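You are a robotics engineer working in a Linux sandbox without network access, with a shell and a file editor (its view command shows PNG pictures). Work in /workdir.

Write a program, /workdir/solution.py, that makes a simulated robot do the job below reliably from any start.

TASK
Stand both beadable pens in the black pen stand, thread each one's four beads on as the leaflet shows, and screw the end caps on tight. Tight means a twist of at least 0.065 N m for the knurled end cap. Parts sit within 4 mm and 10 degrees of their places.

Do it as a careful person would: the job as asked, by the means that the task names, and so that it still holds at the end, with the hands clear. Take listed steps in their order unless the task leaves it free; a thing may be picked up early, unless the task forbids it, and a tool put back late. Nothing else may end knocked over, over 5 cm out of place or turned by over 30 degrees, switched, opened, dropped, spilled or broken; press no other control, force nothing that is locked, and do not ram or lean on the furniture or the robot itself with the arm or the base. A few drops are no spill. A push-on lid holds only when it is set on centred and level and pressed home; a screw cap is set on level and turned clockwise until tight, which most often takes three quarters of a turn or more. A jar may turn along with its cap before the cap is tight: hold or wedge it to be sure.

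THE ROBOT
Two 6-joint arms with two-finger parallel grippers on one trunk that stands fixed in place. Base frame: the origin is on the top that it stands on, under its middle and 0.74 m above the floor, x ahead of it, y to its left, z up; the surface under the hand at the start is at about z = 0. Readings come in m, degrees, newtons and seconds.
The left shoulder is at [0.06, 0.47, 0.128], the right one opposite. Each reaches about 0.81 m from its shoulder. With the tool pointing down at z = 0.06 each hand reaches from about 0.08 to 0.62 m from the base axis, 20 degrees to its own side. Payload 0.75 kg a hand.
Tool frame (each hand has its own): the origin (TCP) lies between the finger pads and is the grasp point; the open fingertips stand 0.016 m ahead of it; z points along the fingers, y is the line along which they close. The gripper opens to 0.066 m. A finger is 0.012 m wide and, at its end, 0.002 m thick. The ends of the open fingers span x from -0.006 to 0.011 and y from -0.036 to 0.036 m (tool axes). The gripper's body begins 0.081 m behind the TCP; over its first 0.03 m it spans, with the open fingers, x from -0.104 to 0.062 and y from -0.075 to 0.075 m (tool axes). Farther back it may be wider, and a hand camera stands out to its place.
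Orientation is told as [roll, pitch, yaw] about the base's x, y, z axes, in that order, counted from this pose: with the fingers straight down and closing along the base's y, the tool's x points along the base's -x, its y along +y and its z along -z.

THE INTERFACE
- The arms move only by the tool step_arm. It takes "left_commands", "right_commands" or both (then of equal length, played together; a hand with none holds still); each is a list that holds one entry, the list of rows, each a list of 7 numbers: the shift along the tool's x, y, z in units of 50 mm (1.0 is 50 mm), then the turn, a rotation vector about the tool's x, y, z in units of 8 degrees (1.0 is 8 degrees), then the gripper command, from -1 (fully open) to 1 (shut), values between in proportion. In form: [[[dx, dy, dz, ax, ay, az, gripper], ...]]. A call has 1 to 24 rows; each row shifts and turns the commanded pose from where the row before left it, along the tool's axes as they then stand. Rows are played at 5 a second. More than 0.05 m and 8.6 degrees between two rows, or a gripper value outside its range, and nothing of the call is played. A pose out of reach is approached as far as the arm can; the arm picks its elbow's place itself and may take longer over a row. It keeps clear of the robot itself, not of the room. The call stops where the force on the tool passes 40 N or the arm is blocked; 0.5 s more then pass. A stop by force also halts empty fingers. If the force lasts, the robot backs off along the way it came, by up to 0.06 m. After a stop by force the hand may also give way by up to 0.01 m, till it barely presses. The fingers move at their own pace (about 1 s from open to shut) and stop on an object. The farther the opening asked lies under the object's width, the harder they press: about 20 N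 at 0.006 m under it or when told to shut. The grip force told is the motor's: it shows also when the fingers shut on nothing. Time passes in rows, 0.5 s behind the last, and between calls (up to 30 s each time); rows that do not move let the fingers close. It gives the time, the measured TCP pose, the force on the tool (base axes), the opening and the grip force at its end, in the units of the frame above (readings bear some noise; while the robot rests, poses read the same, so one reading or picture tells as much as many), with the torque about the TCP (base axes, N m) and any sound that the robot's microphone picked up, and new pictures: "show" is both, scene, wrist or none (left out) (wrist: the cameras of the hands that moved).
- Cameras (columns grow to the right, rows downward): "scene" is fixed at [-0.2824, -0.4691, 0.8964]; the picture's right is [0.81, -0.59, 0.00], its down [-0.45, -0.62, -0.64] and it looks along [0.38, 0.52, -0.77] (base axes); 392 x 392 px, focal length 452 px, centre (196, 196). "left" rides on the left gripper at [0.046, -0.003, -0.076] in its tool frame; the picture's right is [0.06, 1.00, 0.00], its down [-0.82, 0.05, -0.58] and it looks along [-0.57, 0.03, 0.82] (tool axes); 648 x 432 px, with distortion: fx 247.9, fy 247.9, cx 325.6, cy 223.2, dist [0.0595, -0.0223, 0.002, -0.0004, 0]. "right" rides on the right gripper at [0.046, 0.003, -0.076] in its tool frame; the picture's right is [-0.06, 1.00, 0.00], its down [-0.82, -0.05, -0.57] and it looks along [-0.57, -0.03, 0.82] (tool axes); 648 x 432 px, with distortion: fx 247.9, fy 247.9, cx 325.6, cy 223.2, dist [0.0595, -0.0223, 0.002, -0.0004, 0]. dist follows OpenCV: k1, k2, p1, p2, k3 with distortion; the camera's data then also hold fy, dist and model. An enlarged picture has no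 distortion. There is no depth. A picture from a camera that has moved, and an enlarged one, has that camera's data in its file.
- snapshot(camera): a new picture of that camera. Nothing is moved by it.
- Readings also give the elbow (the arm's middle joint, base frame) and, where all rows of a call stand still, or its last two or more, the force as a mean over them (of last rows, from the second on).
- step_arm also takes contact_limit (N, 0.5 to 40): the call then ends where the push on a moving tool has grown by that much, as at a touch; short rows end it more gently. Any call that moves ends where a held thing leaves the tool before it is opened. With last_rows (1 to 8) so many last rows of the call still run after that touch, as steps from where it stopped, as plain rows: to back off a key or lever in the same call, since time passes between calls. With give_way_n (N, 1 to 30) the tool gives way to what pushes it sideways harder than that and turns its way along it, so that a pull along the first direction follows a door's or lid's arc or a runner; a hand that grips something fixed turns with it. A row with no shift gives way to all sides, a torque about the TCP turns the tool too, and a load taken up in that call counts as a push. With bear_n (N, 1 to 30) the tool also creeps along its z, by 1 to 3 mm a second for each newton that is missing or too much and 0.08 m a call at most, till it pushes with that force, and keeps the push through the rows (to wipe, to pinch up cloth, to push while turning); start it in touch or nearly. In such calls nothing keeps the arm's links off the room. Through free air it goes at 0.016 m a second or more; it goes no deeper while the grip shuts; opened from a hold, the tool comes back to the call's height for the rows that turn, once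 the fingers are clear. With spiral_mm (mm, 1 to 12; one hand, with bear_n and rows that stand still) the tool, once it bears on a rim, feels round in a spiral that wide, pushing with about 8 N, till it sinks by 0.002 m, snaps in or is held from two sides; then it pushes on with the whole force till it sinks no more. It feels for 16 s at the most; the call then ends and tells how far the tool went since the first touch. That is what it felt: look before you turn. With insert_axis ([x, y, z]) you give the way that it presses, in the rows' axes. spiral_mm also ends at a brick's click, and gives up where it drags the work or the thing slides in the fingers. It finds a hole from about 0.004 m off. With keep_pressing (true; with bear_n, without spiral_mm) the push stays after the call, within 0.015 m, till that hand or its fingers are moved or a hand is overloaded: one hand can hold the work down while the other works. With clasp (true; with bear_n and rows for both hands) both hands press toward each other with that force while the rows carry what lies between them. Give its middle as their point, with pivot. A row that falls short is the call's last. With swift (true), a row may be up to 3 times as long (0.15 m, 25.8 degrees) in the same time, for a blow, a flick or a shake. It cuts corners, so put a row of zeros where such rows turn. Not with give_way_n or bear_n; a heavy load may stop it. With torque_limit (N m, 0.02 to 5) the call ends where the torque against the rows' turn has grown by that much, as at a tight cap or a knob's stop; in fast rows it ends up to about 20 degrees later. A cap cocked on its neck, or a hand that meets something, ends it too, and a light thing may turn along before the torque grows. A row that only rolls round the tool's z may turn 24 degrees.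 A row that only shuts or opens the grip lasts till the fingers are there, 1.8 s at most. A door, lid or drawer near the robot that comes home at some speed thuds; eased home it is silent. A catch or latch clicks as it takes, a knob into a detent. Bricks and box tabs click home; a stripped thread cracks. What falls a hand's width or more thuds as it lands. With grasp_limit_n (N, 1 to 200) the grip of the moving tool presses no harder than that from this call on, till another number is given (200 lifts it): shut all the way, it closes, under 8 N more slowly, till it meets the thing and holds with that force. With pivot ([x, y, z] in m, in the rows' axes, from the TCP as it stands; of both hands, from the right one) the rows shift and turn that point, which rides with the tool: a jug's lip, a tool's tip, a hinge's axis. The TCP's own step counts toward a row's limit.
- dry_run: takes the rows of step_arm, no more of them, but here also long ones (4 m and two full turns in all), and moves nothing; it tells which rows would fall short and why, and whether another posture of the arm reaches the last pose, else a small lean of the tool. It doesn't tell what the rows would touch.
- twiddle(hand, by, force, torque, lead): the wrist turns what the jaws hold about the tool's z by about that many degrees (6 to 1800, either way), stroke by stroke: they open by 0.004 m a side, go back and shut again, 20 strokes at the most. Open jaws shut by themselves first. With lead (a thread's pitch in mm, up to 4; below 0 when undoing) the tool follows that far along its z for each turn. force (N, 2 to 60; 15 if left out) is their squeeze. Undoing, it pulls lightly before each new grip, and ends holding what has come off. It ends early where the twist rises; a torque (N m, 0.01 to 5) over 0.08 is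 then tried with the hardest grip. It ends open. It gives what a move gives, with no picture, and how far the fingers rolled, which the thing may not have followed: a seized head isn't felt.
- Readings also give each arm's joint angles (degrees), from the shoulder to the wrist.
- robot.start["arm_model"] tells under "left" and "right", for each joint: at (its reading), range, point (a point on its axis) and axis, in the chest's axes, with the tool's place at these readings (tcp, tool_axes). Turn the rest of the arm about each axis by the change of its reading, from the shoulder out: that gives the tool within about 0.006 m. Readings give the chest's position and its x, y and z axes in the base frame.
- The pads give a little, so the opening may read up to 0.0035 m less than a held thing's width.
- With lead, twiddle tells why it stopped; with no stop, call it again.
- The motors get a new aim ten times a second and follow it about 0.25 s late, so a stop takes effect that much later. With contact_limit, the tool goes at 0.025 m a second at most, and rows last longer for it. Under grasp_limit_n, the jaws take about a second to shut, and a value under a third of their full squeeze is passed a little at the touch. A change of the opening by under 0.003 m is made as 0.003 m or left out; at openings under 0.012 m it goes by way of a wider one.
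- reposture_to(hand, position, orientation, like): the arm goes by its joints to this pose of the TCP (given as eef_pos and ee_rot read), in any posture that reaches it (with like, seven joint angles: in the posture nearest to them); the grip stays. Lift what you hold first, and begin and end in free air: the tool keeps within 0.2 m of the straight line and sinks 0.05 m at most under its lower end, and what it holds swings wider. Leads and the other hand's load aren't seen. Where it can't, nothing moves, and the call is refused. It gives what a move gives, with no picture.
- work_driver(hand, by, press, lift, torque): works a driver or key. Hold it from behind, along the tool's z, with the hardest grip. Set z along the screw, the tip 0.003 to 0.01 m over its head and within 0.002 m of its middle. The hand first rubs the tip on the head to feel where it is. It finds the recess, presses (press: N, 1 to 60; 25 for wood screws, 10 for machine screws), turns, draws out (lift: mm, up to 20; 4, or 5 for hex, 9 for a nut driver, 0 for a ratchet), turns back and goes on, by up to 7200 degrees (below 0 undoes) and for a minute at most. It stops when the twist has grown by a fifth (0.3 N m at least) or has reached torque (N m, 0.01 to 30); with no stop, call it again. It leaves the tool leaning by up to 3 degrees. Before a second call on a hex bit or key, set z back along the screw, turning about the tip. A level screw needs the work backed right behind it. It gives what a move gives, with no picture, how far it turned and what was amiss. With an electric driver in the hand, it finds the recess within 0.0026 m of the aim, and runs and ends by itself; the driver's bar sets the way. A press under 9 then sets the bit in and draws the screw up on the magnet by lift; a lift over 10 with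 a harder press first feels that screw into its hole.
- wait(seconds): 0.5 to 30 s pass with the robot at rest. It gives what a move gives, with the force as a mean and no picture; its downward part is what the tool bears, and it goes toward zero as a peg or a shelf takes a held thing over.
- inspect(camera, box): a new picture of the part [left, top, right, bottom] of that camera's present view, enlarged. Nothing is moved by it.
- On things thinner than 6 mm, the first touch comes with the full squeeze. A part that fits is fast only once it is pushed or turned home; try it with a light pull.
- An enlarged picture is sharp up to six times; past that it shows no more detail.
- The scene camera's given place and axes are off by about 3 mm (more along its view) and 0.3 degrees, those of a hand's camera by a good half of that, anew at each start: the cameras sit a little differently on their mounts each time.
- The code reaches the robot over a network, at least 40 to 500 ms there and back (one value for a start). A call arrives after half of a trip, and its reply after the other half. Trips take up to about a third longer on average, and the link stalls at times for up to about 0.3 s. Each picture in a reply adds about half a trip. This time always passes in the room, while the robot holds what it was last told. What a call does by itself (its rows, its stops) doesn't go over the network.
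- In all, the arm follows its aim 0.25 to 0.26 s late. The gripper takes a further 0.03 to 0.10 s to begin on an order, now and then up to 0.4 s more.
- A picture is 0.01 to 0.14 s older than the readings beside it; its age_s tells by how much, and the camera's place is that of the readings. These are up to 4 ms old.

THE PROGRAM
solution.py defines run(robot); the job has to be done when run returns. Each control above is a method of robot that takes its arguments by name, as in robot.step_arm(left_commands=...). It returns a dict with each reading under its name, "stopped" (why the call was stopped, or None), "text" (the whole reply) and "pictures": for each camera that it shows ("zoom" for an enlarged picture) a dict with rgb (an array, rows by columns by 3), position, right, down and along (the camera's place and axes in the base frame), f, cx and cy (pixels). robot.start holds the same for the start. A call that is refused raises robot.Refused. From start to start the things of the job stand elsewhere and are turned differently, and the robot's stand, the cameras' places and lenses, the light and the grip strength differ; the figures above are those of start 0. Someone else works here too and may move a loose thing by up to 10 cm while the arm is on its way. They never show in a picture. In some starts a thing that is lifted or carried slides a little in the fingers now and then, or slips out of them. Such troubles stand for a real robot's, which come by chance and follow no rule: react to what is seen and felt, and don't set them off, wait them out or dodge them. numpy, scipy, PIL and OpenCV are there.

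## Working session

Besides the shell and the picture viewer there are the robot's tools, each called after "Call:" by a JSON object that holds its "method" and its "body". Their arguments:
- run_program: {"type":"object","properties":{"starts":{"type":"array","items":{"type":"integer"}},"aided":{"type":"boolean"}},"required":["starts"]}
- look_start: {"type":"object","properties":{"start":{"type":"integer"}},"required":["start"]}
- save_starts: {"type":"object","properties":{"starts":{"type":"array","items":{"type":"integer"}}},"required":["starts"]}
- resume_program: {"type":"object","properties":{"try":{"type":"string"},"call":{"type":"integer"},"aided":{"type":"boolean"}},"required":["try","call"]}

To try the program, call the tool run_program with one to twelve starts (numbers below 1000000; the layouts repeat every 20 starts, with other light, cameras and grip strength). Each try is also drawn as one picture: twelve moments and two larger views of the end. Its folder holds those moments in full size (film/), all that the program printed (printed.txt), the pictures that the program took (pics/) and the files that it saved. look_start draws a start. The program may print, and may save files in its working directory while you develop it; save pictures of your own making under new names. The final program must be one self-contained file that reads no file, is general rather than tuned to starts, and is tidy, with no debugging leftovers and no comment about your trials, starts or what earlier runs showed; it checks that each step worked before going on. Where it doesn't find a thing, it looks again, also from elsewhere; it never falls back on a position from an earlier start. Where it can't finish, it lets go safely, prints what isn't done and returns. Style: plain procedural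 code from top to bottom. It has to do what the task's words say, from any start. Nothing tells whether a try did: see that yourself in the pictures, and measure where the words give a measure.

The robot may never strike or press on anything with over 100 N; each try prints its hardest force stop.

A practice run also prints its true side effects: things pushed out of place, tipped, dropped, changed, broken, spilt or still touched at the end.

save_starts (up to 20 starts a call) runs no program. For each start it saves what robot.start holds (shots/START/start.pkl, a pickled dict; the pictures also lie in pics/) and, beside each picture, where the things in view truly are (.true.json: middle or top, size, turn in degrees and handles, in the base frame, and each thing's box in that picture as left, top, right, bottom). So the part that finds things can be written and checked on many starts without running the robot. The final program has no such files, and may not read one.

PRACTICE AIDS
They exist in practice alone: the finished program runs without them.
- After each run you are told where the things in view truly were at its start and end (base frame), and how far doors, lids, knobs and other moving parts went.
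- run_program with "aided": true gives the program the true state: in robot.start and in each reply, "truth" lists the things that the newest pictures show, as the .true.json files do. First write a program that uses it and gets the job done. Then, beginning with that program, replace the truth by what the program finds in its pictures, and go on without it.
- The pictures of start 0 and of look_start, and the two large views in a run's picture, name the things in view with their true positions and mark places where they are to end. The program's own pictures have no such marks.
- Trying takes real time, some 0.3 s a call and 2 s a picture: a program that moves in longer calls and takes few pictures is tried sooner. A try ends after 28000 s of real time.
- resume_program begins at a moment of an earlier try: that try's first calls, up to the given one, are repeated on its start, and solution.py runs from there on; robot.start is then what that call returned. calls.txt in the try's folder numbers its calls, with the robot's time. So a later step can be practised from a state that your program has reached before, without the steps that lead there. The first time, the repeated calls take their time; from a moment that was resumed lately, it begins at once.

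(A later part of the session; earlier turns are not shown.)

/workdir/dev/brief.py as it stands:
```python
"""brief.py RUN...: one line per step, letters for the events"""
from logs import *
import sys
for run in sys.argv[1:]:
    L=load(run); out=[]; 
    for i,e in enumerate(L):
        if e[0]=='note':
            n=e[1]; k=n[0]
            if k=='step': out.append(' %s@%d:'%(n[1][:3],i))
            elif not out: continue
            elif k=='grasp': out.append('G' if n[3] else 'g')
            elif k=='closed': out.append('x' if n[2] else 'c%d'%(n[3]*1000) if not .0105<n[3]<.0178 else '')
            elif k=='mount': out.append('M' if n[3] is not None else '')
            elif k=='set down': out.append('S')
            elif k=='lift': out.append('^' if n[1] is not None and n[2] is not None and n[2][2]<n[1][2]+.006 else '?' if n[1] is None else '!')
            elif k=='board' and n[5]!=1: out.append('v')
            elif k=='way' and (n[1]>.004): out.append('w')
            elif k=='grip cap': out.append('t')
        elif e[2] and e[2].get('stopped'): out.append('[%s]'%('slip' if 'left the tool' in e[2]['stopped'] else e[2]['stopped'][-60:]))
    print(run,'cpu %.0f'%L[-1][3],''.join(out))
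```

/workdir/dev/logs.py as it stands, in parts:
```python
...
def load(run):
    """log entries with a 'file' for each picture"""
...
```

Call:
{"method": "run_program", "body": {"starts": [1012,1013,1014,1015,1016,1017,1018,1019,1020,1021,1022,1023], "aided": true}}

```text
start 1012: the program ran to its end; ended at 1048 s after 850 calls; force stops 0; side effects: none; picture: runs/041_start1012/film.png
truly, at the start (base frame, m): black pen stand middle [0.215, -0.001, 0.024], turned -94.0 degrees; pink beadable pen middle [0.258, 0.185, 0.078], turned -90.0 degrees; gold spacer bead middle [0.238, 0.1, 0.007], turned -120.0 degrees; white faceted bead middle [0.285, -0.288, 0.008], turned -124.0 degrees; teal beadable pen middle [0.258, -0.195, 0.078], turned -90.0 degrees; blue round bead middle [0.283, 0.119, 0.014], turned 177.0 degrees; yellow faceted bead middle [0.248, 0.145, 0.013], turned 157.0 degrees; silver spacer bead middle [0.282, -0.152, 0.01], turned -10.0 degrees; knurled end cap middle [0.298, 0.192, 0.007], turned 147.0 degrees; pink t-shirt middle [0.462, -0.461, 0.026], its own corners (two of the hem, then the upper outer ends) [[0.48, -0.468, 0.001], [0.446, -0.41, 0.001], [0.424, -0.374, 0.005], [0.529, -0.534, 0.001]], the middle of its top edge [0.461, -0.346, 0.001], 24% lying open; beaded pens leaflet middle [0.476, 0.054, 0.133], turned -95.0 degrees; bead board middle [0.2, 0.185, 0.025], turned -90.0 degrees; bead board middle [0.2, -0.195, 0.025], turned -90.0 degrees
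truly, at the end (base frame, m): black pen stand middle [0.215, -0.001, 0.024], turned -94.0 degrees; pink beadable pen middle [0.218, 0.039, 0.076], turned 178.0 degrees; purple round bead middle [0.218, 0.039, 0.089], turned 50.0 degrees; gold spacer bead middle [0.218, 0.039, 0.101], turned -10.0 degrees; white faceted bead middle [0.218, 0.039, 0.112], turned 52.0 degrees; red round bead middle [0.218, 0.038, 0.127], turned -137.0 degrees; teal beadable pen middle [0.211, -0.041, 0.076], turned -8.0 degrees; blue round bead middle [0.211, -0.041, 0.089], turned 161.0 degrees; yellow faceted bead middle [0.211, -0.041, 0.104], turned -12.0 degrees; silver spacer bead middle [0.211, -0.04, 0.115], turned 142.0 degrees; knurled end cap middle [0.218, 0.039, 0.142], turned 52.0 degrees; pink t-shirt middle [0.462, -0.461, 0.026], its own corners (two of the hem, then the upper outer ends) [[0.48, -0.468, 0.001], [0.446, -0.41, 0.001], [0.424, -0.374, 0.005], [0.529, -0.534, 0.001]], the middle of its top edge [0.461, -0.346, 0.001], 24% lying open; bead board middle [0.199, -0.195, 0.025], turned -90.0 degrees; bead board middle [0.199, 0.186, 0.025], turned -90.0 degrees
Both pens are beaded and their caps are tight.

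start 1013: the program ran to its end; ended at 877 s after 703 calls; force stops 0; side effects: none; picture: runs/041_start1013/film.png
truly, at the start (base frame, m): black pen stand middle [0.228, -0.003, 0.024], turned -98.0 degrees; pink beadable pen middle [0.258, 0.185, 0.078], turned -90.0 degrees; purple round bead middle [0.175, -0.258, 0.014], turned 36.0 degrees; gold spacer bead middle [0.257, 0.095, 0.004], turned -98.0 degrees; white faceted bead middle [0.105, -0.284, 0.007], turned -78.0 degrees; red round bead middle [0.306, 0.233, 0.008], turned -127.0 degrees; teal beadable pen middle [0.258, -0.195, 0.078], turned -90.0 degrees; blue round bead middle [0.142, 0.263, 0.014], turned 22.0 degrees; yellow faceted bead middle [0.223, 0.294, 0.007], turned -20.0 degrees; silver spacer bead middle [0.299, -0.248, 0.004], turned 95.0 degrees; green round bead middle [0.224, -0.205, 0.014], turned 63.0 degrees; knurled end cap middle [0.197, 0.143, 0.013], turned 25.0 degrees; knurled end cap middle [0.153, -0.19, 0.013], turned 76.0 degrees; beaded pens leaflet middle [0.479, -0.058, 0.133], turned -94.0 degrees; bead board middle [0.2, 0.185, 0.025], turned -90.0 degrees; pink t-shirt middle [0.462, -0.461, 0.026], its own corners (two of the hem, then the upper outer ends) [[0.48, -0.468, 0.001], [0.446, -0.41, 0.001], [0.424, -0.374, 0.005], [0.529, -0.534, 0.001]], the middle of its top edge [0.461, -0.346, 0.001], 24% lying open
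truly, at the end (base frame, m): black pen stand middle [0.228, -0.003, 0.024], turned -98.0 degrees; pink beadable pen middle [0.234, 0.037, 0.076], turned 172.0 degrees; purple round bead middle [0.234, 0.037, 0.089], turned 175.0 degrees; gold spacer bead middle [0.234, 0.037, 0.101], turned 167.0 degrees; white faceted bead middle [0.234, 0.037, 0.112], turned 142.0 degrees; red round bead middle [0.234, 0.037, 0.127], turned -128.0 degrees; teal beadable pen middle [0.222, -0.042, 0.076], turned -98.0 degrees; knurled end cap middle [0.234, 0.037, 0.142], turned 39.0 degrees; knurled end cap middle [0.222, -0.042, 0.142], turned 69.0 degrees; pink t-shirt middle [0.462, -0.461, 0.026], its own corners (two of the hem, then the upper outer ends) [[0.48, -0.468, 0.001], [0.446, -0.41, 0.001], [0.424, -0.374, 0.005], [0.529, -0.534, 0.001]], the middle of its top edge [0.461, -0.346, 0.001], 24% lying open; bead board middle [0.199, -0.195, 0.025], turned -90.0 degrees; bead board middle [0.2, 0.185, 0.025], turned -90.0 degrees
Both pens are beaded and their caps are tight.

start 1014: the program ran to its end; ended at 1144 s after 731 calls; force stops 0; side effects: none; picture: runs/041_start1014/film.png
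truly, at the start (base frame, m): black pen stand middle [0.256, -0.022, 0.024], turned -105.0 degrees; pink beadable pen middle [0.258, 0.185, 0.078], turned -90.0 degrees; purple round bead middle [0.283, -0.148, 0.014], turned -36.0 degrees; gold spacer bead middle [0.111, 0.271, 0.007], turned -147.0 degrees; white faceted bead middle [0.093, -0.174, 0.008], turned -145.0 degrees; red round bead middle [0.195, 0.289, 0.008], turned 145.0 degrees; teal beadable pen middle [0.258, -0.195, 0.078], turned -90.0 degrees; blue round bead middle [0.221, 0.218, 0.014], turned 47.0 degrees; yellow faceted bead middle [0.299, 0.275, 0.007], turned 13.0 degrees; silver spacer bead middle [0.252, -0.27, 0.01], turned 42.0 degrees; green round bead middle [0.215, -0.219, 0.014], turned -58.0 degrees; knurled end cap middle [0.267, 0.144, 0.013], turned -159.0 degrees; pink t-shirt middle [0.462, -0.461, 0.026], its own corners (two of the hem, then the upper outer ends) [[0.48, -0.468, 0.001], [0.446, -0.41, 0.001], [0.424, -0.374, 0.005], [0.529, -0.534, 0.001]], the middle of its top edge [0.462, -0.346, 0.001], 24% lying open; bead board middle [0.2, -0.195, 0.025], turned -90.0 degrees; beaded pens leaflet middle [0.455, -0.001, 0.133], turned -78.0 degrees; bead board middle [0.2, 0.185, 0.025], turned -90.0 degrees
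truly, at the end (base frame, m): black pen stand middle [0.256, -0.022, 0.024], turned -105.0 degrees; pink beadable pen middle [0.266, 0.017, 0.076], turned 163.0 degrees; purple round bead middle [0.267, 0.017, 0.089], turned -157.0 degrees; gold spacer bead middle [0.267, 0.016, 0.101], turned 78.0 degrees; white faceted bead middle [0.267, 0.016, 0.112], turned 59.0 degrees; red round bead middle [0.267, 0.016, 0.127], turned 165.0 degrees; teal beadable pen middle [0.246, -0.061, 0.076], turned -108.0 degrees; blue round bead middle [0.245, -0.061, 0.089], turned -112.0 degrees; yellow faceted bead middle [0.245, -0.06, 0.104], turned 118.0 degrees; green round bead middle [0.245, -0.06, 0.127], turned -170.0 degrees; knurled end cap middle [0.246, -0.061, 0.142], turned -85.0 degrees; knurled end cap middle [0.266, 0.017, 0.142], turned 129.0 degrees; pink t-shirt middle [0.462, -0.461, 0.026], its own corners (two of the hem, then the upper outer ends) [[0.48, -0.468, 0.001], [0.446, -0.41, 0.001], [0.424, -0.374, 0.005], [0.529, -0.534, 0.001]], the middle of its top edge [0.462, -0.346, 0.001], 24% lying open; bead board middle [0.196, -0.197, 0.025], turned -90.0 degrees; bead board middle [0.2, 0.185, 0.025], turned -90.0 degrees
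Both pens are beaded and their caps are tight.

start 1015: the program ran to its end; ended at 1635 s after 1373 calls; force stops 0; side effects: none; picture: runs/041_start1015/film.png
truly, at the start (base frame, m): black pen stand middle [0.3, 0.01, 0.024], turned -88.0 degrees; purple round bead middle [0.343, -0.243, 0.014], turned 148.0 degrees; gold spacer bead middle [0.395, 0.131, 0.007], turned -42.0 degrees; white faceted bead middle [0.289, -0.151, 0.013], turned -111.0 degrees; red round bead middle [0.327, 0.131, 0.014], turned 58.0 degrees; teal beadable pen middle [0.358, -0.195, 0.078], turned -90.0 degrees; blue round bead middle [0.309, 0.168, 0.014], turned -176.0 degrees; yellow faceted bead middle [0.195, 0.266, 0.007], turned 20.0 degrees; silver spacer bead middle [0.204, -0.242, 0.007], turned -21.0 degrees; green round bead middle [0.379, -0.127, 0.014], turned -179.0 degrees; knurled end cap middle [0.258, 0.139, 0.013], turned 45.0 degrees; knurled end cap middle [0.194, -0.165, 0.007], turned 83.0 degrees; bead board middle [0.3, -0.195, 0.025], turned -90.0 degrees; bead board middle [0.3, 0.185, 0.025], turned -90.0 degrees; beaded pens leaflet middle [0.56, -0.104, 0.133], turned -103.0 degrees; pink t-shirt middle [0.562, -0.461, 0.026], its own corners (two of the hem, then the upper outer ends) [[0.58, -0.468, 0.001], [0.546, -0.41, 0.001], [0.524, -0.374, 0.005], [0.629, -0.534, 0.001]], the middle of its top edge [0.561, -0.346, 0.001], 24% lying open
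truly, at the end (base frame, m): black pen stand middle [0.3, 0.01, 0.024], turned -88.0 degrees; pink beadable pen middle [0.299, 0.05, 0.076], turned -180.0 degrees; purple round bead middle [0.298, 0.05, 0.089], turned 60.0 degrees; gold spacer bead middle [0.298, 0.05, 0.101], turned -151.0 degrees; white faceted bead middle [0.298, 0.05, 0.112], turned -136.0 degrees; red round bead middle [0.298, 0.05, 0.127], turned -91.0 degrees; teal beadable pen middle [0.301, -0.03, 0.076], turned -88.0 degrees; blue round bead middle [0.301, -0.03, 0.089], turned 97.0 degrees; yellow faceted bead middle [0.301, -0.03, 0.104], turned -55.0 degrees; green round bead middle [0.301, -0.03, 0.127], turned 84.0 degrees; knurled end cap middle [0.301, -0.03, 0.144], turned 148.0 degrees; knurled end cap middle [0.299, 0.05, 0.144], turned -17.0 degrees; bead board middle [0.299, -0.198, 0.025], turned -91.0 degrees; pink t-shirt middle [0.562, -0.461, 0.026], its own corners (two of the hem, then the upper outer ends) [[0.58, -0.468, 0.001], [0.546, -0.41, 0.001], [0.524, -0.374, 0.005], [0.629, -0.534, 0.001]], the middle of its top edge [0.561, -0.346, 0.001], 24% lying open; bead board middle [0.302, 0.185, 0.025], turned -90.0 degrees
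Not done: the cap of the teal and pink pen is not tight.

start 1016: the program ran to its end; ended at 1025 s after 727 calls; force stops 0; side effects: none; picture: runs/041_start1016/film.png
truly, at the start (base frame, m): black pen stand middle [0.228, -0.112, 0.024], turned -84.0 degrees; pink beadable pen middle [0.258, 0.085, 0.078], turned -90.0 degrees; purple round bead middle [0.269, -0.358, 0.014], turned -38.0 degrees; gold spacer bead middle [0.244, 0.047, 0.01], turned 48.0 degrees; white faceted bead middle [0.081, -0.336, 0.007], turned -74.0 degrees; red round bead middle [0.25, -0.013, 0.008], turned -15.0 degrees; teal beadable pen middle [0.258, -0.295, 0.078], turned -90.0 degrees; blue round bead middle [0.236, 0.146, 0.014], turned 69.0 degrees; yellow faceted bead middle [0.29, 0.177, 0.008], turned 155.0 degrees; silver spacer bead middle [0.241, -0.261, 0.01], turned 3.0 degrees; green round bead middle [0.222, -0.297, 0.014], turned -159.0 degrees; knurled end cap middle [0.207, 0.016, 0.013], turned -79.0 degrees; knurled end cap middle [0.158, -0.294, 0.013], turned -91.0 degrees; bead board middle [0.2, -0.295, 0.025], turned -90.0 degrees; folded teal t-shirt middle [0.396, 0.778, 0.031], turned -89.0 degrees; folded purple t-shirt middle [0.403, 0.779, 0.01], turned -91.0 degrees
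truly, at the end (base frame, m): black pen stand middle [0.228, -0.112, 0.024], turned -84.0 degrees; pink beadable pen middle [0.224, -0.072, 0.076], turned 93.0 degrees; purple round bead middle [0.224, -0.072, 0.089], turned 0.0 degrees; gold spacer bead middle [0.224, -0.072, 0.101], turned 50.0 degrees; white faceted bead middle [0.224, -0.072, 0.112], turned 12.0 degrees; red round bead middle [0.224, -0.072, 0.127], turned 73.0 degrees; teal beadable pen middle [0.233, -0.152, 0.076], turned 4.0 degrees; blue round bead middle [0.232, -0.152, 0.089], turned -114.0 degrees; yellow faceted bead middle [0.232, -0.152, 0.104], turned 36.0 degrees; green round bead middle [0.232, -0.152, 0.127], turned -104.0 degrees; knurled end cap middle [0.224, -0.072, 0.142], turned -132.0 degrees; knurled end cap middle [0.233, -0.152, 0.142], turned 86.0 degrees; bead board middle [0.2, -0.295, 0.025], turned -90.0 degrees; pink t-shirt middle [0.462, -0.561, 0.026], its own corners (two of the hem, then the upper outer ends) [[0.48, -0.568, 0.001], [0.446, -0.51, 0.001], [0.424, -0.474, 0.005], [0.529, -0.634, 0.001]], the middle of its top edge [0.462, -0.446, 0.001], 24% lying open; folded teal t-shirt middle [0.396, 0.778, 0.031], turned -89.0 degrees
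Both pens are beaded and their caps are tight.

start 1017: the program ran to its end; ended at 1106 s after 793 calls; force stops 0; side effects: none; picture: runs/041_start1017/film.png
truly, at the start (base frame, m): black pen stand middle [0.232, 0.002, 0.024], turned -76.0 degrees; pink beadable pen middle [0.258, 0.185, 0.078], turned -90.0 degrees; purple round bead middle [0.25, -0.244, 0.014], turned 176.0 degrees; gold spacer bead middle [0.219, 0.106, 0.01], turned -77.0 degrees; white faceted bead middle [0.177, -0.26, 0.013], turned -25.0 degrees; red round bead middle [0.33, 0.118, 0.008], turned -10.0 degrees; teal beadable pen middle [0.258, -0.195, 0.078], turned -90.0 degrees; blue round bead middle [0.175, 0.203, 0.014], turned 89.0 degrees; yellow faceted bead middle [0.283, 0.274, 0.007], turned -19.0 degrees; silver spacer bead middle [0.199, -0.223, 0.01], turned 47.0 degrees; green round bead middle [0.253, -0.145, 0.014], turned 37.0 degrees; knurled end cap middle [0.256, 0.124, 0.013], turned 179.0 degrees; knurled end cap middle [0.092, -0.251, 0.007], turned 91.0 degrees; pink t-shirt middle [0.462, -0.461, 0.026], its own corners (two of the hem, then the upper outer ends) [[0.48, -0.468, 0.001], [0.446, -0.41, 0.001], [0.424, -0.374, 0.005], [0.529, -0.534, 0.001]], the middle of its top edge [0.461, -0.346, 0.001], 24% lying open; bead board middle [0.2, -0.195, 0.025], turned -90.0 degrees; beaded pens leaflet middle [0.475, -0.067, 0.133], turned -102.0 degrees
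truly, at the end (base frame, m): black pen stand middle [0.232, 0.002, 0.024], turned -76.0 degrees; pink beadable pen middle [0.223, 0.041, 0.076], turned -167.0 degrees; purple round bead middle [0.223, 0.04, 0.089], turned 96.0 degrees; gold spacer bead middle [0.223, 0.041, 0.101], turned -9.0 degrees; white faceted bead middle [0.222, 0.04, 0.112], turned -134.0 degrees; red round bead middle [0.222, 0.041, 0.127], turned -179.0 degrees; teal beadable pen middle [0.241, -0.037, 0.076], turned -79.0 degrees; blue round bead middle [0.241, -0.037, 0.089], turned -51.0 degrees; yellow faceted bead middle [0.241, -0.037, 0.104], turned 175.0 degrees; green round bead middle [0.241, -0.038, 0.127], turned -63.0 degrees; knurled end cap middle [0.223, 0.041, 0.142], turned 7.0 degrees; knurled end cap middle [0.241, -0.037, 0.142], turned 51.0 degrees; pink t-shirt middle [0.462, -0.461, 0.026], its own corners (two of the hem, then the upper outer ends) [[0.48, -0.468, 0.001], [0.446, -0.41, 0.001], [0.424, -0.374, 0.005], [0.529, -0.534, 0.001]], the middle of its top edge [0.461, -0.346, 0.001], 24% lying open; bead board middle [0.199, -0.193, 0.025], turned -89.0 degrees; bead board middle [0.2, 0.187, 0.025], turned -90.0 degrees
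Both pens are beaded and their caps are tight.

start 1018: the program ran to its end; ended at 1076 s after 793 calls; force stops 0; side effects: none; picture: runs/041_start1018/film.png
truly, at the start (base frame, m): black pen stand middle [0.128, -0.018, 0.024], turned -81.0 degrees; pink beadable pen middle [0.158, 0.185, 0.078], turned -90.0 degrees; purple round bead middle [0.16, -0.153, 0.014], turned 3.0 degrees; gold spacer bead middle [0.001, 0.169, 0.004], turned 102.0 degrees; red round bead middle [0.169, 0.063, 0.008], turned -164.0 degrees; teal beadable pen middle [0.158, -0.195, 0.078], turned -90.0 degrees; blue round bead middle [0.084, 0.277, 0.008], turned -135.0 degrees; yellow faceted bead middle [0.037, 0.227, 0.013], turned -27.0 degrees; knurled end cap middle [0.205, 0.177, 0.007], turned -85.0 degrees; knurled end cap middle [0.091, -0.285, 0.007], turned 69.0 degrees; pink t-shirt middle [0.362, -0.461, 0.026], its own corners (two of the hem, then the upper outer ends) [[0.38, -0.468, 0.001], [0.346, -0.41, 0.001], [0.324, -0.374, 0.005], [0.429, -0.534, 0.001]], the middle of its top edge [0.361, -0.346, 0.001], 24% lying open; bead board middle [0.1, -0.195, 0.025], turned -90.0 degrees; beaded pens leaflet middle [0.349, 0.098, 0.133], turned -89.0 degrees
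truly, at the end (base frame, m): black pen stand middle [0.128, -0.018, 0.024], turned -81.0 degrees; pink beadable pen middle [0.122, 0.021, 0.076], turned -172.0 degrees; purple round bead middle [0.122, 0.021, 0.089], turned 162.0 degrees; gold spacer bead middle [0.122, 0.022, 0.101], turned -142.0 degrees; white faceted bead middle [0.122, 0.021, 0.112], turned -140.0 degrees; red round bead middle [0.122, 0.021, 0.127], turned 62.0 degrees; teal beadable pen middle [0.134, -0.058, 0.076], turned -85.0 degrees; green round bead middle [0.134, -0.058, 0.127], turned 179.0 degrees; knurled end cap middle [0.122, 0.021, 0.142], turned 28.0 degrees; knurled end cap middle [0.134, -0.058, 0.142], turned -30.0 degrees; pink t-shirt middle [0.362, -0.461, 0.026], its own corners (two of the hem, then the upper outer ends) [[0.38, -0.468, 0.001], [0.346, -0.41, 0.001], [0.324, -0.374, 0.005], [0.429, -0.534, 0.001]], the middle of its top edge [0.361, -0.346, 0.001], 24% lying open; bead board middle [0.1, -0.199, 0.025], turned -91.0 degrees; bead board middle [0.1, 0.184, 0.025], turned -90.0 degrees; beaded pens leaflet middle [0.349, 0.098, 0.133], turned -89.0 degrees
Both pens are beaded and their caps are tight.

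start 1019: the program ran to its end; ended at 864 s after 678 calls; force stops 0; side effects: none; picture: runs/041_start1019/film.png
truly, at the start (base frame, m): black pen stand middle [0.198, 0.012, 0.024], turned -89.0 degrees; pink beadable pen middle [0.258, 0.185, 0.078], turned -90.0 degrees; purple round bead middle [0.111, -0.263, 0.014], turned 159.0 degrees; gold spacer bead middle [0.384, 0.25, 0.004], turned -62.0 degrees; white faceted bead middle [0.226, -0.303, 0.007], turned 78.0 degrees; red round bead middle [0.177, 0.217, 0.014], turned 119.0 degrees; teal beadable pen middle [0.258, -0.195, 0.078], turned -90.0 degrees; blue round bead middle [0.174, 0.274, 0.008], turned 34.0 degrees; yellow faceted bead middle [0.299, 0.129, 0.008], turned -152.0 degrees; silver spacer bead middle [0.253, -0.145, 0.01], turned 176.0 degrees; green round bead middle [0.178, -0.165, 0.014], turned 50.0 degrees; knurled end cap middle [0.256, 0.147, 0.013], turned -44.0 degrees; knurled end cap middle [0.166, -0.26, 0.013], turned -157.0 degrees; beaded pens leaflet middle [0.48, -0.013, 0.133], turned -96.0 degrees; bead board middle [0.2, -0.195, 0.025], turned -90.0 degrees; bead board middle [0.2, 0.185, 0.025], turned -90.0 degrees
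truly, at the end (base frame, m): black pen stand middle [0.198, 0.012, 0.024], turned -89.0 degrees; pink beadable pen middle [0.198, 0.052, 0.076], turned 177.0 degrees; purple round bead middle [0.197, 0.053, 0.089], turned -90.0 degrees; gold spacer bead middle [0.197, 0.053, 0.101], turned 47.0 degrees; white faceted bead middle [0.197, 0.053, 0.112], turned -19.0 degrees; red round bead middle [0.197, 0.053, 0.127], turned 84.0 degrees; teal beadable pen middle [0.199, -0.028, 0.076], turned -93.0 degrees; blue round bead middle [0.199, -0.027, 0.089], turned -137.0 degrees; yellow faceted bead middle [0.199, -0.028, 0.104], turned -133.0 degrees; green round bead middle [0.199, -0.028, 0.127], turned 150.0 degrees; knurled end cap middle [0.199, -0.028, 0.142], turned 126.0 degrees; knurled end cap middle [0.198, 0.052, 0.142], turned 55.0 degrees; pink t-shirt middle [0.462, -0.461, 0.026], its own corners (two of the hem, then the upper outer ends) [[0.48, -0.468, 0.001], [0.446, -0.41, 0.001], [0.424, -0.374, 0.005], [0.529, -0.534, 0.001]], the middle of its top edge [0.461, -0.346, 0.001], 24% lying open; bead board middle [0.198, -0.197, 0.025], turned -91.0 degrees; bead board middle [0.199, 0.186, 0.025], turned -90.0 degrees
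Both pens are beaded and their caps are tight.

start 1020: the program ran to its end; ended at 1213 s after 816 calls; force stops 0; side effects: none; picture: runs/041_start1020/film.png
truly, at the start (base frame, m): black pen stand middle [0.121, 0.001, 0.024], turned -95.0 degrees; pink beadable pen middle [0.158, 0.185, 0.078], turned -90.0 degrees; purple round bead middle [0.113, -0.216, 0.014], turned -174.0 degrees; white faceted bead middle [0.182, -0.121, 0.013], turned -64.0 degrees; teal beadable pen middle [0.158, -0.195, 0.078], turned -90.0 degrees; silver spacer bead middle [0.121, -0.258, 0.01], turned -110.0 degrees; green round bead middle [0.0, -0.159, 0.008], turned -26.0 degrees; knurled end cap middle [0.055, 0.15, 0.013], turned 29.0 degrees; knurled end cap middle [0.014, -0.26, 0.013], turned 138.0 degrees; pink t-shirt middle [0.362, -0.461, 0.026], its own corners (two of the hem, then the upper outer ends) [[0.38, -0.468, 0.001], [0.346, -0.41, 0.001], [0.324, -0.374, 0.005], [0.429, -0.534, 0.001]], the middle of its top edge [0.362, -0.346, 0.001], 24% lying open; bead board middle [0.1, -0.195, 0.025], turned -90.0 degrees; bead board middle [0.1, 0.185, 0.025], turned -90.0 degrees
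truly, at the end (base frame, m): black pen stand middle [0.121, 0.001, 0.024], turned -95.0 degrees; pink beadable pen middle [0.125, 0.04, 0.076], turned 171.0 degrees; purple round bead middle [0.125, 0.04, 0.089], turned -35.0 degrees; gold spacer bead middle [0.125, 0.04, 0.101], turned -80.0 degrees; white faceted bead middle [0.125, 0.04, 0.112], turned -53.0 degrees; red round bead middle [0.125, 0.04, 0.127], turned -9.0 degrees; teal beadable pen middle [0.118, -0.039, 0.076], turned -95.0 degrees; blue round bead middle [0.118, -0.039, 0.089], turned 11.0 degrees; green round bead middle [0.118, -0.039, 0.127], turned 104.0 degrees; knurled end cap middle [0.118, -0.039, 0.142], turned 94.0 degrees; knurled end cap middle [0.125, 0.04, 0.142], turned -78.0 degrees; pink t-shirt middle [0.362, -0.461, 0.026], its own corners (two of the hem, then the upper outer ends) [[0.38, -0.468, 0.001], [0.346, -0.41, 0.001], [0.324, -0.374, 0.005], [0.429, -0.534, 0.001]], the middle of its top edge [0.362, -0.346, 0.001], 24% lying open; bead board middle [0.104, -0.196, 0.025], turned -90.0 degrees; bead board middle [0.1, 0.185, 0.025], turned -90.0 degrees
Not done: the cap of the teal pen is not tight.

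start 1021: the program ran to its end; ended at 1111 s after 765 calls; force stops 0; side effects: none; picture: runs/041_start1021/film.png
truly, at the start (base frame, m): black pen stand middle [0.248, -0.017, 0.024], turned 94.0 degrees; pink beadable pen middle [0.258, 0.185, 0.078], turned -90.0 degrees; purple round bead middle [0.156, -0.298, 0.008], turned 25.0 degrees; gold spacer bead middle [0.101, 0.202, 0.004], turned -1.0 degrees; white faceted bead middle [0.097, -0.284, 0.008], turned -39.0 degrees; red round bead middle [0.23, 0.237, 0.014], turned -86.0 degrees; teal beadable pen middle [0.258, -0.195, 0.078], turned -90.0 degrees; blue round bead middle [0.185, 0.254, 0.014], turned -121.0 degrees; yellow faceted bead middle [0.141, 0.261, 0.013], turned 75.0 degrees; silver spacer bead middle [0.299, -0.123, 0.004], turned 13.0 degrees; green round bead middle [0.264, -0.257, 0.014], turned 162.0 degrees; knurled end cap middle [0.159, 0.171, 0.013], turned 10.0 degrees; knurled end cap middle [0.112, -0.223, 0.013], turned 89.0 degrees; beaded pens leaflet middle [0.461, -0.016, 0.133], turned -94.0 degrees; bead board middle [0.2, 0.185, 0.025], turned -90.0 degrees; bead board middle [0.2, -0.195, 0.025], turned -90.0 degrees
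truly, at the end (base frame, m): black pen stand middle [0.248, -0.017, 0.024], turned 94.0 degrees; pink beadable pen middle [0.245, 0.023, 0.076], turned -178.0 degrees; purple round bead middle [0.244, 0.023, 0.089], turned -32.0 degrees; gold spacer bead middle [0.245, 0.023, 0.101], turned -80.0 degrees; white faceted bead middle [0.245, 0.023, 0.112], turned 100.0 degrees; red round bead middle [0.245, 0.023, 0.127], turned 158.0 degrees; teal beadable pen middle [0.251, -0.057, 0.076], turned -177.0 degrees; silver spacer bead middle [0.251, -0.057, 0.115], turned -101.0 degrees; green round bead middle [0.251, -0.057, 0.127], turned 168.0 degrees; knurled end cap middle [0.251, -0.057, 0.142], turned -172.0 degrees; knurled end cap middle [0.245, 0.023, 0.142], turned -61.0 degrees; pink t-shirt middle [0.462, -0.461, 0.026], its own corners (two of the hem, then the upper outer ends) [[0.48, -0.468, 0.001], [0.446, -0.41, 0.001], [0.424, -0.374, 0.005], [0.529, -0.534, 0.001]], the middle of its top edge [0.462, -0.346, 0.001], 24% lying open; bead board middle [0.203, -0.188, 0.025], turned -90.0 degrees; bead board middle [0.202, 0.182, 0.025], turned -90.0 degrees
Both pens are beaded and their caps are tight.

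start 1022: the program ran to its end; ended at 980 s after 757 calls; force stops 0; side effects: none; picture: runs/041_start1022/film.png
truly, at the start (base frame, m): black pen stand middle [0.218, -0.021, 0.024], turned -91.0 degrees; pink beadable pen middle [0.258, 0.185, 0.078], turned -90.0 degrees; purple round bead middle [0.14, -0.143, 0.014], turned -90.0 degrees; gold spacer bead middle [0.183, 0.273, 0.004], turned 146.0 degrees; white faceted bead middle [0.244, -0.125, 0.013], turned -125.0 degrees; red round bead middle [0.257, 0.235, 0.014], turned -162.0 degrees; teal beadable pen middle [0.258, -0.195, 0.078], turned -90.0 degrees; blue round bead middle [0.253, 0.096, 0.008], turned -111.0 degrees; yellow faceted bead middle [0.323, 0.184, 0.007], turned 114.0 degrees; silver spacer bead middle [0.25, -0.253, 0.01], turned 79.0 degrees; green round bead middle [0.182, -0.205, 0.014], turned -115.0 degrees; knurled end cap middle [0.226, 0.175, 0.013], turned 100.0 degrees; knurled end cap middle [0.195, -0.264, 0.013], turned 22.0 degrees; beaded pens leaflet middle [0.466, 0.079, 0.133], turned -94.0 degrees; bead board middle [0.2, 0.185, 0.025], turned -90.0 degrees; bead board middle [0.2, -0.195, 0.025], turned -90.0 degrees
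truly, at the end (base frame, m): black pen stand middle [0.218, -0.021, 0.024], turned -91.0 degrees; pink beadable pen middle [0.219, 0.019, 0.076], turned -3.0 degrees; purple round bead middle [0.219, 0.019, 0.089], turned 147.0 degrees; gold spacer bead middle [0.218, 0.02, 0.101], turned 152.0 degrees; white faceted bead middle [0.218, 0.02, 0.112], turned 132.0 degrees; red round bead middle [0.218, 0.02, 0.127], turned 55.0 degrees; teal beadable pen middle [0.218, -0.061, 0.076], turned -3.0 degrees; yellow faceted bead middle [0.218, -0.06, 0.104], turned 78.0 degrees; knurled end cap middle [0.219, 0.019, 0.142], turned -46.0 degrees; knurled end cap middle [0.218, -0.061, 0.142], turned 0.0 degrees; pink t-shirt middle [0.462, -0.461, 0.026], its own corners (two of the hem, then the upper outer ends) [[0.48, -0.468, 0.001], [0.446, -0.41, 0.001], [0.424, -0.374, 0.005], [0.529, -0.534, 0.001]], the middle of its top edge [0.462, -0.346, 0.001], 24% lying open; bead board middle [0.199, -0.197, 0.025], turned -90.0 degrees; bead board middle [0.206, 0.185, 0.025], turned -90.0 degrees
Both pens are beaded and their caps are tight.

start 1023: the program ran to its end; ended at 1112 s after 686 calls; force stops 0; side effects: none; picture: runs/041_start1023/film.png
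truly, at the start (base frame, m): black pen stand middle [0.157, -0.042, 0.024], turned -101.0 degrees; pink beadable pen middle [0.208, 0.135, 0.078], turned -90.0 degrees; purple round bead middle [0.15, -0.222, 0.014], turned 45.0 degrees; white faceted bead middle [0.142, -0.317, 0.013], turned 165.0 degrees; teal beadable pen middle [0.208, -0.245, 0.078], turned -90.0 degrees; blue round bead middle [0.104, 0.102, 0.014], turned 31.0 degrees; yellow faceted bead middle [0.227, 0.078, 0.013], turned 121.0 degrees; silver spacer bead middle [0.234, -0.178, 0.01], turned -80.0 degrees; green round bead middle [0.035, -0.191, 0.008], turned -115.0 degrees; knurled end cap middle [0.176, 0.081, 0.013], turned 149.0 degrees; knurled end cap middle [0.137, -0.263, 0.013], turned 96.0 degrees; beaded pens leaflet middle [0.397, -0.183, 0.133], turned -98.0 degrees; pink t-shirt middle [0.413, -0.511, 0.026], its own corners (two of the hem, then the upper outer ends) [[0.43, -0.518, 0.001], [0.396, -0.46, 0.001], [0.374, -0.424, 0.006], [0.479, -0.584, 0.001]], the middle of its top edge [0.412, -0.396, 0.005], 24% lying open; bead board middle [0.15, -0.245, 0.025], turned -90.0 degrees
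truly, at the end (base frame, m): black pen stand middle [0.157, -0.042, 0.024], turned -101.0 degrees; pink beadable pen middle [0.164, -0.003, 0.076], turned 166.0 degrees; purple round bead middle [0.165, -0.003, 0.089], turned 105.0 degrees; gold spacer bead middle [0.165, -0.003, 0.101], turned 76.0 degrees; white faceted bead middle [0.165, -0.003, 0.112], turned 47.0 degrees; red round bead middle [0.165, -0.003, 0.127], turned 148.0 degrees; teal beadable pen middle [0.15, -0.081, 0.076], turned 81.0 degrees; knurled end cap middle [0.15, -0.081, 0.142], turned -27.0 degrees; knurled end cap middle [0.164, -0.003, 0.142], turned -153.0 degrees; pink t-shirt middle [0.413, -0.511, 0.026], its own corners (two of the hem, then the upper outer ends) [[0.43, -0.518, 0.001], [0.396, -0.46, 0.001], [0.374, -0.424, 0.006], [0.479, -0.584, 0.001]], the middle of its top edge [0.412, -0.396, 0.005], 24% lying open; bead board middle [0.15, -0.247, 0.025], turned -90.0 degrees; beaded pens leaflet middle [0.397, -0.183, 0.133], turned -98.0 degrees
Both pens are beaded and their caps are tight.
```

```bash
cd /workdir/dev; python3 brief.py $(cd ../runs; ls -d 041_*) | cut -c1-330; python3 show.py 041_start1015 0 99999 step | tail -3;  python3 show.py 041_start1020 0 99999 step | tail -3
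```

```text
041_start1012 cpu 100  pin@131:GM tea@206:GM[slip]vG[slip]GM blu@409:GM pur@481:GM yel@565:GM gol@638:GM sil@717:GM whi@798:GMMM gre@978:GM red@1047:GM cap@1120:GMSGMtttt cap@1420:vGMtttt
041_start1013 cpu 78  pin@132:GM tea@200:GM blu@270:GM pur@337:GM yel@408:GM gol@482:vGM sil@636:GM whi@699:GM gre@758:GM red@833:GSGM cap@944:G^Mtttt cap@1160:G^Mtttt
041_start1014 cpu 74  pin@126:GM tea@192:GM blu@269:GM pur@353:GM yel@438:GM gol@510:GMSGM sil@647:GM whi@718:GM gre@794:GM red@869:GM cap@949:GMtttt cap@1192:G^Mtttt
041_start1015 cpu 137  pin@133:GM tea@271:GM blu@341:GMMM pur@521:GM yel@592:GMMMMSGvGM gol@926:vvvGxvGxvGxvGSGMMMMSGMM sil@1816:GMM whi@1912:GMM gre@2007:GM red@2085:GM cap@2196:GMM cap@2426:GM
041_start1016 cpu 74  pin@130:GM tea@208:GM blu@276:GM pur@346:GM yel@415:GM gol@493:GM sil@580:GM whi@664:GM gre@749:GM red@819:vGSGM cap@961:GMtttt cap@1194:GMtttt
041_start1017 cpu 82  pin@128:GM tea@195:GM blu@262:G^M pur@335:GM yel@407:GM gol@489:GM sil@566:G^M whi@654:GM gre@722:GvGM red@844:GM cap@916:GM[slip]GSGMtttt cap@1234:vGSGMtttt
041_start1018 cpu 157  pin@129:GM tea@195:GM blu@286:GSGSGM pur@457:GM yel@535:G^M gol@625:GM sil@702:GM whi@779:GM gre@849:GM red@923:vGM cap@1027:GMtttt cap@1250:GSGMtttt
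041_start1019 cpu 57  pin@128:GM tea@193:GM blu@261:GM pur@330:GM yel@409:GM gol@484:GM sil@568:GM whi@654:GM gre@728:G^M red@801:G^M cap@879:GMtttt cap@1095:GMtttt
041_start1020 cpu 71  pin@130:GM tea@196:GM blu@266:GM pur@335:GM yel@407:GM gol@480:GM sil@566:GM whi@642:GM gre@719:vGM red@826:GMMM cap@939:GMtttt[slip]ttt cap@1275:GMMtttt
041_start1021 cpu 65  pin@128:GM tea@204:GM blu@284:GM pur@371:GM yel@443:GM gol@513:GM sil@587:GM[slip] whi@667:GM gre@752:vGM red@865:GM cap@933:GMtttt cap@1207:vvGMMtttt
041_start1022 cpu 83  pin@129:GM tea@197:GM blu@266:GM pur@342:G^M yel@425:vvGM gol@612:GM sil@674:GM whi@742:GM gre@806:GM red@881:vGM cap@984:GMtttt cap@1195:GvvGMtttt
041_start1023 cpu 59  pin@131:GM tea@197:GM blu@269:GM pur@347:G^M yel@422:GM gol@504:GM sil@583:GM whi@660:GM gre@728:GM red@804:GM cap@884:GMtttt cap@1114:G^Mtttt
2304 t1397 STOP step_arm None
2426 c1250 t1484 step cap pink
cpu 137 pictures 323
1164 t897 STOP step_arm stopped in row 1 (left hand): the held thing left the tool; the commanded pose is now the measured one
1275 c665 t997 step cap pink
cpu 71 pictures 184
```

```bash
cd /workdir/dev; python3 show.py 041_start1015 0 130 -,trim,spot,way | head -30 | cut -c1-200; echo; python3 show.py 041_start1015 2196 2440 -,trim,spot,way | head -80 | cut -c1-200
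```

```text
54 t75 STOP step_arm None
71 c50 t99 stand 0.00 0.52 (301.7 5.2 -0.1)
77 c53 t108 board right moved (-0.4 0.9 0.3) turned [-0.4  0.1  0. ] share 0.93 score 0.78
107 c68 t124 board left moved (0.8 -0.5 0.4) turned [0.3 0.3 0.1] share 0.96 score 0.80
cpu 137 pictures 323

2196 c1113 t1334 step cap teal
2197 c1113 t1334 grasp cap cost 2.17 left (266.6 139.2 24.6) yaw55 p20 open 32
2203 c1117 t1340 sight cap moved (0.9 1.6 -2.3) t0/az55->t2/az5 score 83 share 0.76 cap
2216 c1123 t1347 closed cap False w13.0 (3.2 -1.7 12.5) lean20 skew1
2219 c1125 t1348 sight cap moved (-0.7 0.9 0.3) t2/az19->t1/az-38 score 48 share 0.93 cap
2220 c1125 t1348 load cap (2.9 1.1 12.2) lean21 skew-0 w13.0
2222 c1125 t1348 mount cap left yaw60 p21 holds True
2231 c1132 t1356 pen teal n=3 (303.2 -34.5 46.7) t0/az13 share 0.52 moved (0.0 -1.5 -1.2)
2233 c1133 t1356 sight cap moved (-0.4 -0.4 -0.2) t1/az142->t5/az8 score 49 share 0.81 cap
2234 c1133 t1356 load cap (3.3 1.2 12.5) lean20 skew-2 w12.8
2257 c1144 t1366 lower (-0.9 1.6 -4.4) None w12.8 F[-1.2, 3.0, -0.7]
2260 c1145 t1367 mount cap left yaw165 p20 holds True
2271 c1154 t1381 pen teal n=3 (301.6 -34.8 47.3) t0/az-158 share 0.42 moved (-1.7 -0.3 0.6)
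2273 c1155 t1381 sight cap moved (-1.6 1.0 -1.8) t1/az131->t6/az105 score 48 share 0.72 cap
2274 c1155 t1381 load cap (1.5 0.7 12.7) lean18 skew-5 w12.8
2281 c1158 t1384 lower (-0.2 0.3 -0.8) None w12.8 F[0.6, -3.3, 1.0]
2289 c1161 t1387 lower (-0.5 1.3 -0.7) None w12.8 F[0.1, -2.6, 1.0]
2293 c1162 t1388 lower (-0.6 1.2 -1.3) None w12.8 F[1.6, -2.7, 0.5]
2297 c1164 t1390 LOST cap (297.3 -36.7 189.0)
2301 c1167 t1392 sight cap moved (-0.1 -0.0 -1.5) t0/az-158->t1/az-48 score 81 share 0.82 cap
2304 t1397 STOP step_arm None
2309 c1172 t1399 sight cap moved (2.1 -0.9 2.5) t0/az-158->t2/az-53 score 76 share 0.75 cap
2349 c1199 t1429 sight cap moved (2.0 -1.1 3.8) t0/az-158->t1/az-53 score 69 share 0.75 cap
2389 c1226 t1459 sight cap moved (1.7 0.0 1.4) t0/az-158->t2/az-58 score 78 share 0.78 cap
2426 c1250 t1484 step cap pink
2427 c1250 t1484 grasp cap cost 3.70 right (187.8 -167.5 19.0) yaw-7 p-40 open 32
2434 c1254 t1493 sight cap moved (0.7 0.6 -1.5) t88/az173->t88/az172 score 59 share 0.77 cap
cpu 137 pictures 323
```

```bash
cd /workdir/dev; python3 show.py 041_start1020 1000 1275 -,spot,way,trim | cut -c1-170 | tail -75
```

```text
1039 c523 t802 twist -83.87714478035302 0.03 0.0325
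1041 c524 t803 twist -60.39437748221203 0.01 0.0325
1043 c525 t804 twist -36.405824278869375 0.06 0.0325
1045 c526 t806 twist -12.379149842352666 0.04 0.0325
1047 c527 t807 twist 11.948167004662231 0.05 0.0325
1049 c528 t808 twist 35.731584712847194 -0.01 0.0325
1051 c529 t809 twist 59.84349232937387 0.04 0.0325
1053 c530 t811 twist 83.62351887500138 0.05 0.0325
1055 c531 t812 twist 107.82538585050585 0.04 0.0325
1057 c532 t813 twist 131.73056126833876 0.0 0.0325
1059 c533 t814 twist 155.7453957368125 0.02 0.0325
1067 c538 t825 grip cap 0.0126 [-0.  0.  0.]
1069 c539 t826 twist -131.88901652290167 0.07 0.0325
1071 c540 t828 twist -107.91443041025019 0.07 0.0325
1073 c541 t829 twist -84.310075602215 0.02 0.0325
1075 c542 t830 twist -60.20551810448066 0.06 0.0325
1077 c543 t831 twist -36.223844833532404 -0.02 0.0325
1079 c544 t832 twist -12.10785028012658 0.03 0.0325
1081 c545 t834 twist 12.008578997067533 0.04 0.0325
1083 c546 t835 twist 35.829471942475344 0.02 0.0325
1085 c547 t836 twist 59.673128132497006 0.03 0.0325
1087 c548 t838 twist 83.78543148617628 0.02 0.0325
1089 c549 t839 twist 107.67530197325509 0.03 0.0325
1091 c550 t840 twist 131.78686921238778 0.03 0.0325
1093 c551 t841 twist 155.5839845825678 0.03 0.0325
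1099 c555 t850 grip cap 0.0126 [ 0.  0. -0.]
1101 c556 t852 twist -132.29763296547503 0.08 0.0325
1103 c557 t853 twist -108.28936361687357 0.02 0.0325
1105 c558 t854 twist -84.40780319887543 0.01 0.0325
1107 c559 t856 twist -60.18146796385631 0.0 0.0325
1109 c560 t857 twist -36.08728588526293 0.02 0.0325
1111 c561 t859 twist -12.166322820188894 0.05 0.0325
1113 c562 t860 twist 11.576246903404934 0.03 0.0325
1115 c563 t861 twist 35.69041981524036 0.03 0.0325
1117 c564 t862 twist 59.577681631692506 0.04 0.0325
1119 c565 t864 twist 83.4602004935892 0.02 0.0325
1121 c566 t865 twist 107.46355758577036 0.04 0.0325
1123 c567 t866 twist 131.56952120559504 0.01 0.0325
1125 c568 t867 twist 155.56433793751063 0.04 0.0325
1137 c575 t880 grip cap 0.0129 [ 0.  0. -0.]
1139 c576 t882 twist -131.71831074495603 0.03 0.0325
1141 c577 t883 twist -108.20653386765898 0.03 0.0325
1143 c578 t884 twist -84.11101611395254 0.04 0.0325
1145 c579 t885 twist -60.09850064477264 0.04 0.0325
1147 c580 t887 twist -35.82700335937048 0.03 0.0325
1149 c581 t888 twist -12.225034534066209 0.04 0.0325
1151 c582 t889 twist 11.68973928554585 0.11 0.0325
1153 c583 t890 twist 19.685288179701786 0.1 0.0325
1155 c584 t891 twist 27.60600132711278 0.13 0.0325
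1157 c585 t892 twist 35.8635846890196 0.09 0.0325
1159 c586 t893 twist 43.669378926289895 0.09 0.0325
1161 c587 t894 twist 51.987659568864075 0.06 0.0325
1163 c588 t896 twist 59.686430462411884 0.11 0.0325
1164 t897 STOP step_arm stopped in row 1 (left hand): the held thing left the tool; the commanded pose is now the measured one
1165 c589 t897 twist 68.09312172534858 None 0.0325
1172 c594 t903 sight cap moved (0.1 -0.7 -0.7) t1/az124->t1/az-75 score 83 share 0.68 cap
1193 c610 t925 grip cap 0.013 [ 0.  0. -0.]
1195 c611 t926 twist -133.01713205560264 0.1 0.0325
1197 c612 t927 twist -125.03670870687016 0.11 0.0325
1199 c613 t928 twist -117.03003155555166 0.08 0.0325
1201 c614 t929 twist -108.84013332419916 0.08 0.0325
1208 c619 t937 sight cap moved (0.2 0.0 0.6) t1/az124->t0/az99 score 75 share 0.80 cap
1225 c633 t955 grip cap 0.0128 [0. 0. 0.]
1227 c634 t957 twist -132.66366771543153 0.15 0.02375
1229 c635 t958 twist -124.53941114649719 0.09 0.02375
1231 c636 t959 twist -116.34619416225821 0.05 0.02375
1233 c637 t960 twist -108.369036602705 0.09 0.02375
1240 c642 t968 sight cap moved (0.3 0.3 0.5) t1/az124->t0/az73 score 81 share 0.79 cap
1263 c659 t990 grip cap 0.0128 [ 0.  0. -0.]
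1265 c660 t992 twist -132.76086782255518 0.11 0.01125
1267 c661 t993 twist -124.74783756725259 0.14 0.01125
1269 c662 t994 twist -116.68965750761745 0.09 0.01125
1271 c663 t995 twist -108.59609424114659 0.06 0.01125
1275 c665 t997 step cap pink
cpu 71 pictures 184
```

```bash
cd /workdir/dev; cat > an_tight.py <<'E'
from logs import *
import sys,glob,os
for r in sys.argv[1:]:
    L=load(r); cur=None; out=[]
    for i,e in enumerate(L):
        if e[0]=='note' and e[1][0]=='step': cur=None
        if e[0]=='note' and e[1][0]=='twist':
            rep=L[i-1][2]; name='left' if 'left_commands' in L[i-1][1] else 'right'
            if cur is None: cur=[]; out.append(cur)
            if e[1][2] is not None: cur.append((e[1][2],rep[name+'_gripper_force'],rep[name+'_grip_width'],name,e[1][3],rep[name+'_force'][2]))
    for c in out:
        t=np.array([x[0] for x in c]); 
        print(r[-4:],c[-1][3][0],'F%.0f w%.1f fr%.3f free%.3f n%d'%(np.mean([x[1] for x in c[-5:]]),c[-1][2]*1000,c[-1][4],t[:30].mean(),len(t)),'fz%.0f'%np.mean([x[5] for x in c[-5:]]),' '.join('%d'%round(v*100) for v in t[-9:]))
E
python3 an_tight.py $(cd ../runs; ls -d 039_* 041_*); python3 - <<'E'
import sys; sys.path.insert(0,'/workdir/dev')
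from logs import *
L=load('041_start1020')
for e in L[::-1]:
    if e[2] and e[2].get('truth'):
        t=e[2]['truth']; 
        c=[x for x in t if 'cap' in str(x)] if isinstance(t,list) else t
        if c: print(str(c)[:900]); break
E
```

```text
1000 l F23 w12.9 fr0.035 free0.024 n51 fz1 1 5 9 6 10 12 15 15 19
1000 r F23 w12.9 fr0.036 free0.037 n49 fz2 9 5 1 5 8 7 16 15 17
1001 r F24 w12.6 fr0.040 free0.034 n50 fz0 4 6 7 4 5 15 16 15 20
1001 l F24 w12.6 fr0.030 free0.033 n49 fz0 3 3 3 7 3 9 11 14 18
1002 r F20 w13.2 fr0.036 free0.040 n51 fz2 4 3 5 7 13 12 15 11 10
1002 l F20 w12.8 fr0.015 free0.028 n52 fz1 5 10 7 7 9 9 10 11 15
1003 r F28 w12.9 fr0.029 free0.039 n50 fz0 6 4 4 6 5 12 13 16 15
1003 r F28 w12.7 fr0.015 free0.031 n58 fz-0 8 10 8 6 8 9 12 12 14
1004 r F23 w12.9 fr0.026 free0.032 n50 fz-1 -1 5 2 5 5 9 13 11 18
1004 r F23 w12.9 fr0.028 free0.037 n58 fz1 10 9 6 6 8 10 13 12 15
1005 r F33 w12.5 fr0.031 free0.040 n50 fz-0 0 2 7 6 14 17 10 11 15
1005 r F33 w12.6 fr0.033 free0.044 n52 fz-0 7 6 9 10 12 12 13 11 22
1006 r F33 w12.6 fr0.015 free0.038 n49 fz0 3 0 8 3 3 11 10 13 16
1007 r F33 w12.6 fr0.025 free0.037 n51 fz0 2 2 4 5 10 12 11 13 20
1007 r F33 w13.0 fr0.025 free0.046 n52 fz1 6 8 7 5 6 7 10 17 18
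1009 l F29 w12.8 fr0.030 free0.033 n49 fz1 4 -2 1 5 8 9 13 17 14
1009 r F29 w12.6 fr0.029 free0.037 n53 fz0 2 2 5 9 7 11 5 13 18
1011 r F26 w13.0 fr0.026 free0.029 n56 fz0 11 7 10 7 7 12 13 15 13
1011 l F26 w13.0 fr0.019 free0.038 n53 fz0 4 7 4 3 6 11 11 16 9
1012 r F22 w12.9 fr0.049 free0.033 n56 fz0 15 12 10 10 8 9 14 18 18
1012 l F22 w13.1 fr0.031 free0.037 n51 fz0 4 4 0 8 6 13 13 14 13
1013 r F31 w12.6 fr0.051 free0.039 n50 fz0 3 6 6 3 7 17 10 20 19
1013 l F31 w13.0 fr0.020 free0.031 n50 fz-0 5 5 4 7 12 8 13 10 10
1014 r F25 w12.9 fr0.036 free0.035 n51 fz0 2 3 7 9 12 11 12 16 18
1014 r F25 w12.5 fr0.033 free0.039 n55 fz-0 9 9 15 13 9 6 11 15 18
1016 r F24 w12.9 fr0.036 free0.039 n52 fz-0 4 7 9 7 10 14 13 16 20
1016 r F24 w12.9 fr0.035 free0.037 n50 fz-0 6 2 4 2 8 13 12 18 15
1017 r F25 w12.6 fr0.019 free0.032 n52 fz1 3 1 6 -1 9 12 12 12 18
1017 l F25 w12.9 fr0.024 free0.037 n51 fz-0 6 1 3 7 8 13 9 14 17
1018 r F33 w12.5 fr0.016 free0.036 n50 fz0 4 4 2 6 10 13 11 9 15
1018 l F33 w12.9 fr0.013 free0.029 n54 fz-0 6 3 5 8 7 9 11 12 15
1019 l F33 w13.0 fr0.020 free0.042 n48 fz0 2 3 7 4 3 7 13 15 18
1019 r F33 w12.6 fr0.046 free0.034 n50 fz2 6 0 6 4 11 11 14 14 21
1020 l F20 w8.5 fr0.011 free0.030 n64 fz0 8 15 9 5 9 11 14 9 6
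1020 r F20 w13.1 fr0.040 free0.041 n51 fz0 6 5 7 8 11 9 16 17 14
1021 r F24 w12.9 fr0.030 free0.040 n51 fz-0 4 4 7 3 10 10 11 16 20
1021 r F24 w12.9 fr0.019 free0.045 n53 fz0 2 3 3 6 4 6 9 15 14
1022 r F33 w13.0 fr0.022 free0.041 n52 fz0 3 7 5 8 5 13 10 14 18
1022 l F33 w12.5 fr0.028 free0.034 n55 fz0 7 10 13 11 7 12 10 16 20
1023 r F33 w12.5 fr0.021 free0.033 n48 fz-0 0 4 4 5 7 4 6 16 17
1023 r F33 w12.5 fr0.025 free0.031 n49 fz0 1 0 3 7 6 7 8 14 18
[{'name': 'knurled end cap', 'centre': [0.118, -0.039, 0.142], 'size': [0.014, 0.014, 0.014], 'yaw': 94.0, 'tilt': 0, 'foot_top_z': [0.135, 0.149]}, {'name': 'knurled end cap', 'centre': [0.125, 0.04, 0.142], 'size': [0.014, 0.014, 0.014], 'yaw': -78.0, 'tilt': 0, 'foot_top_z': [0.135, 0.149]}]
```

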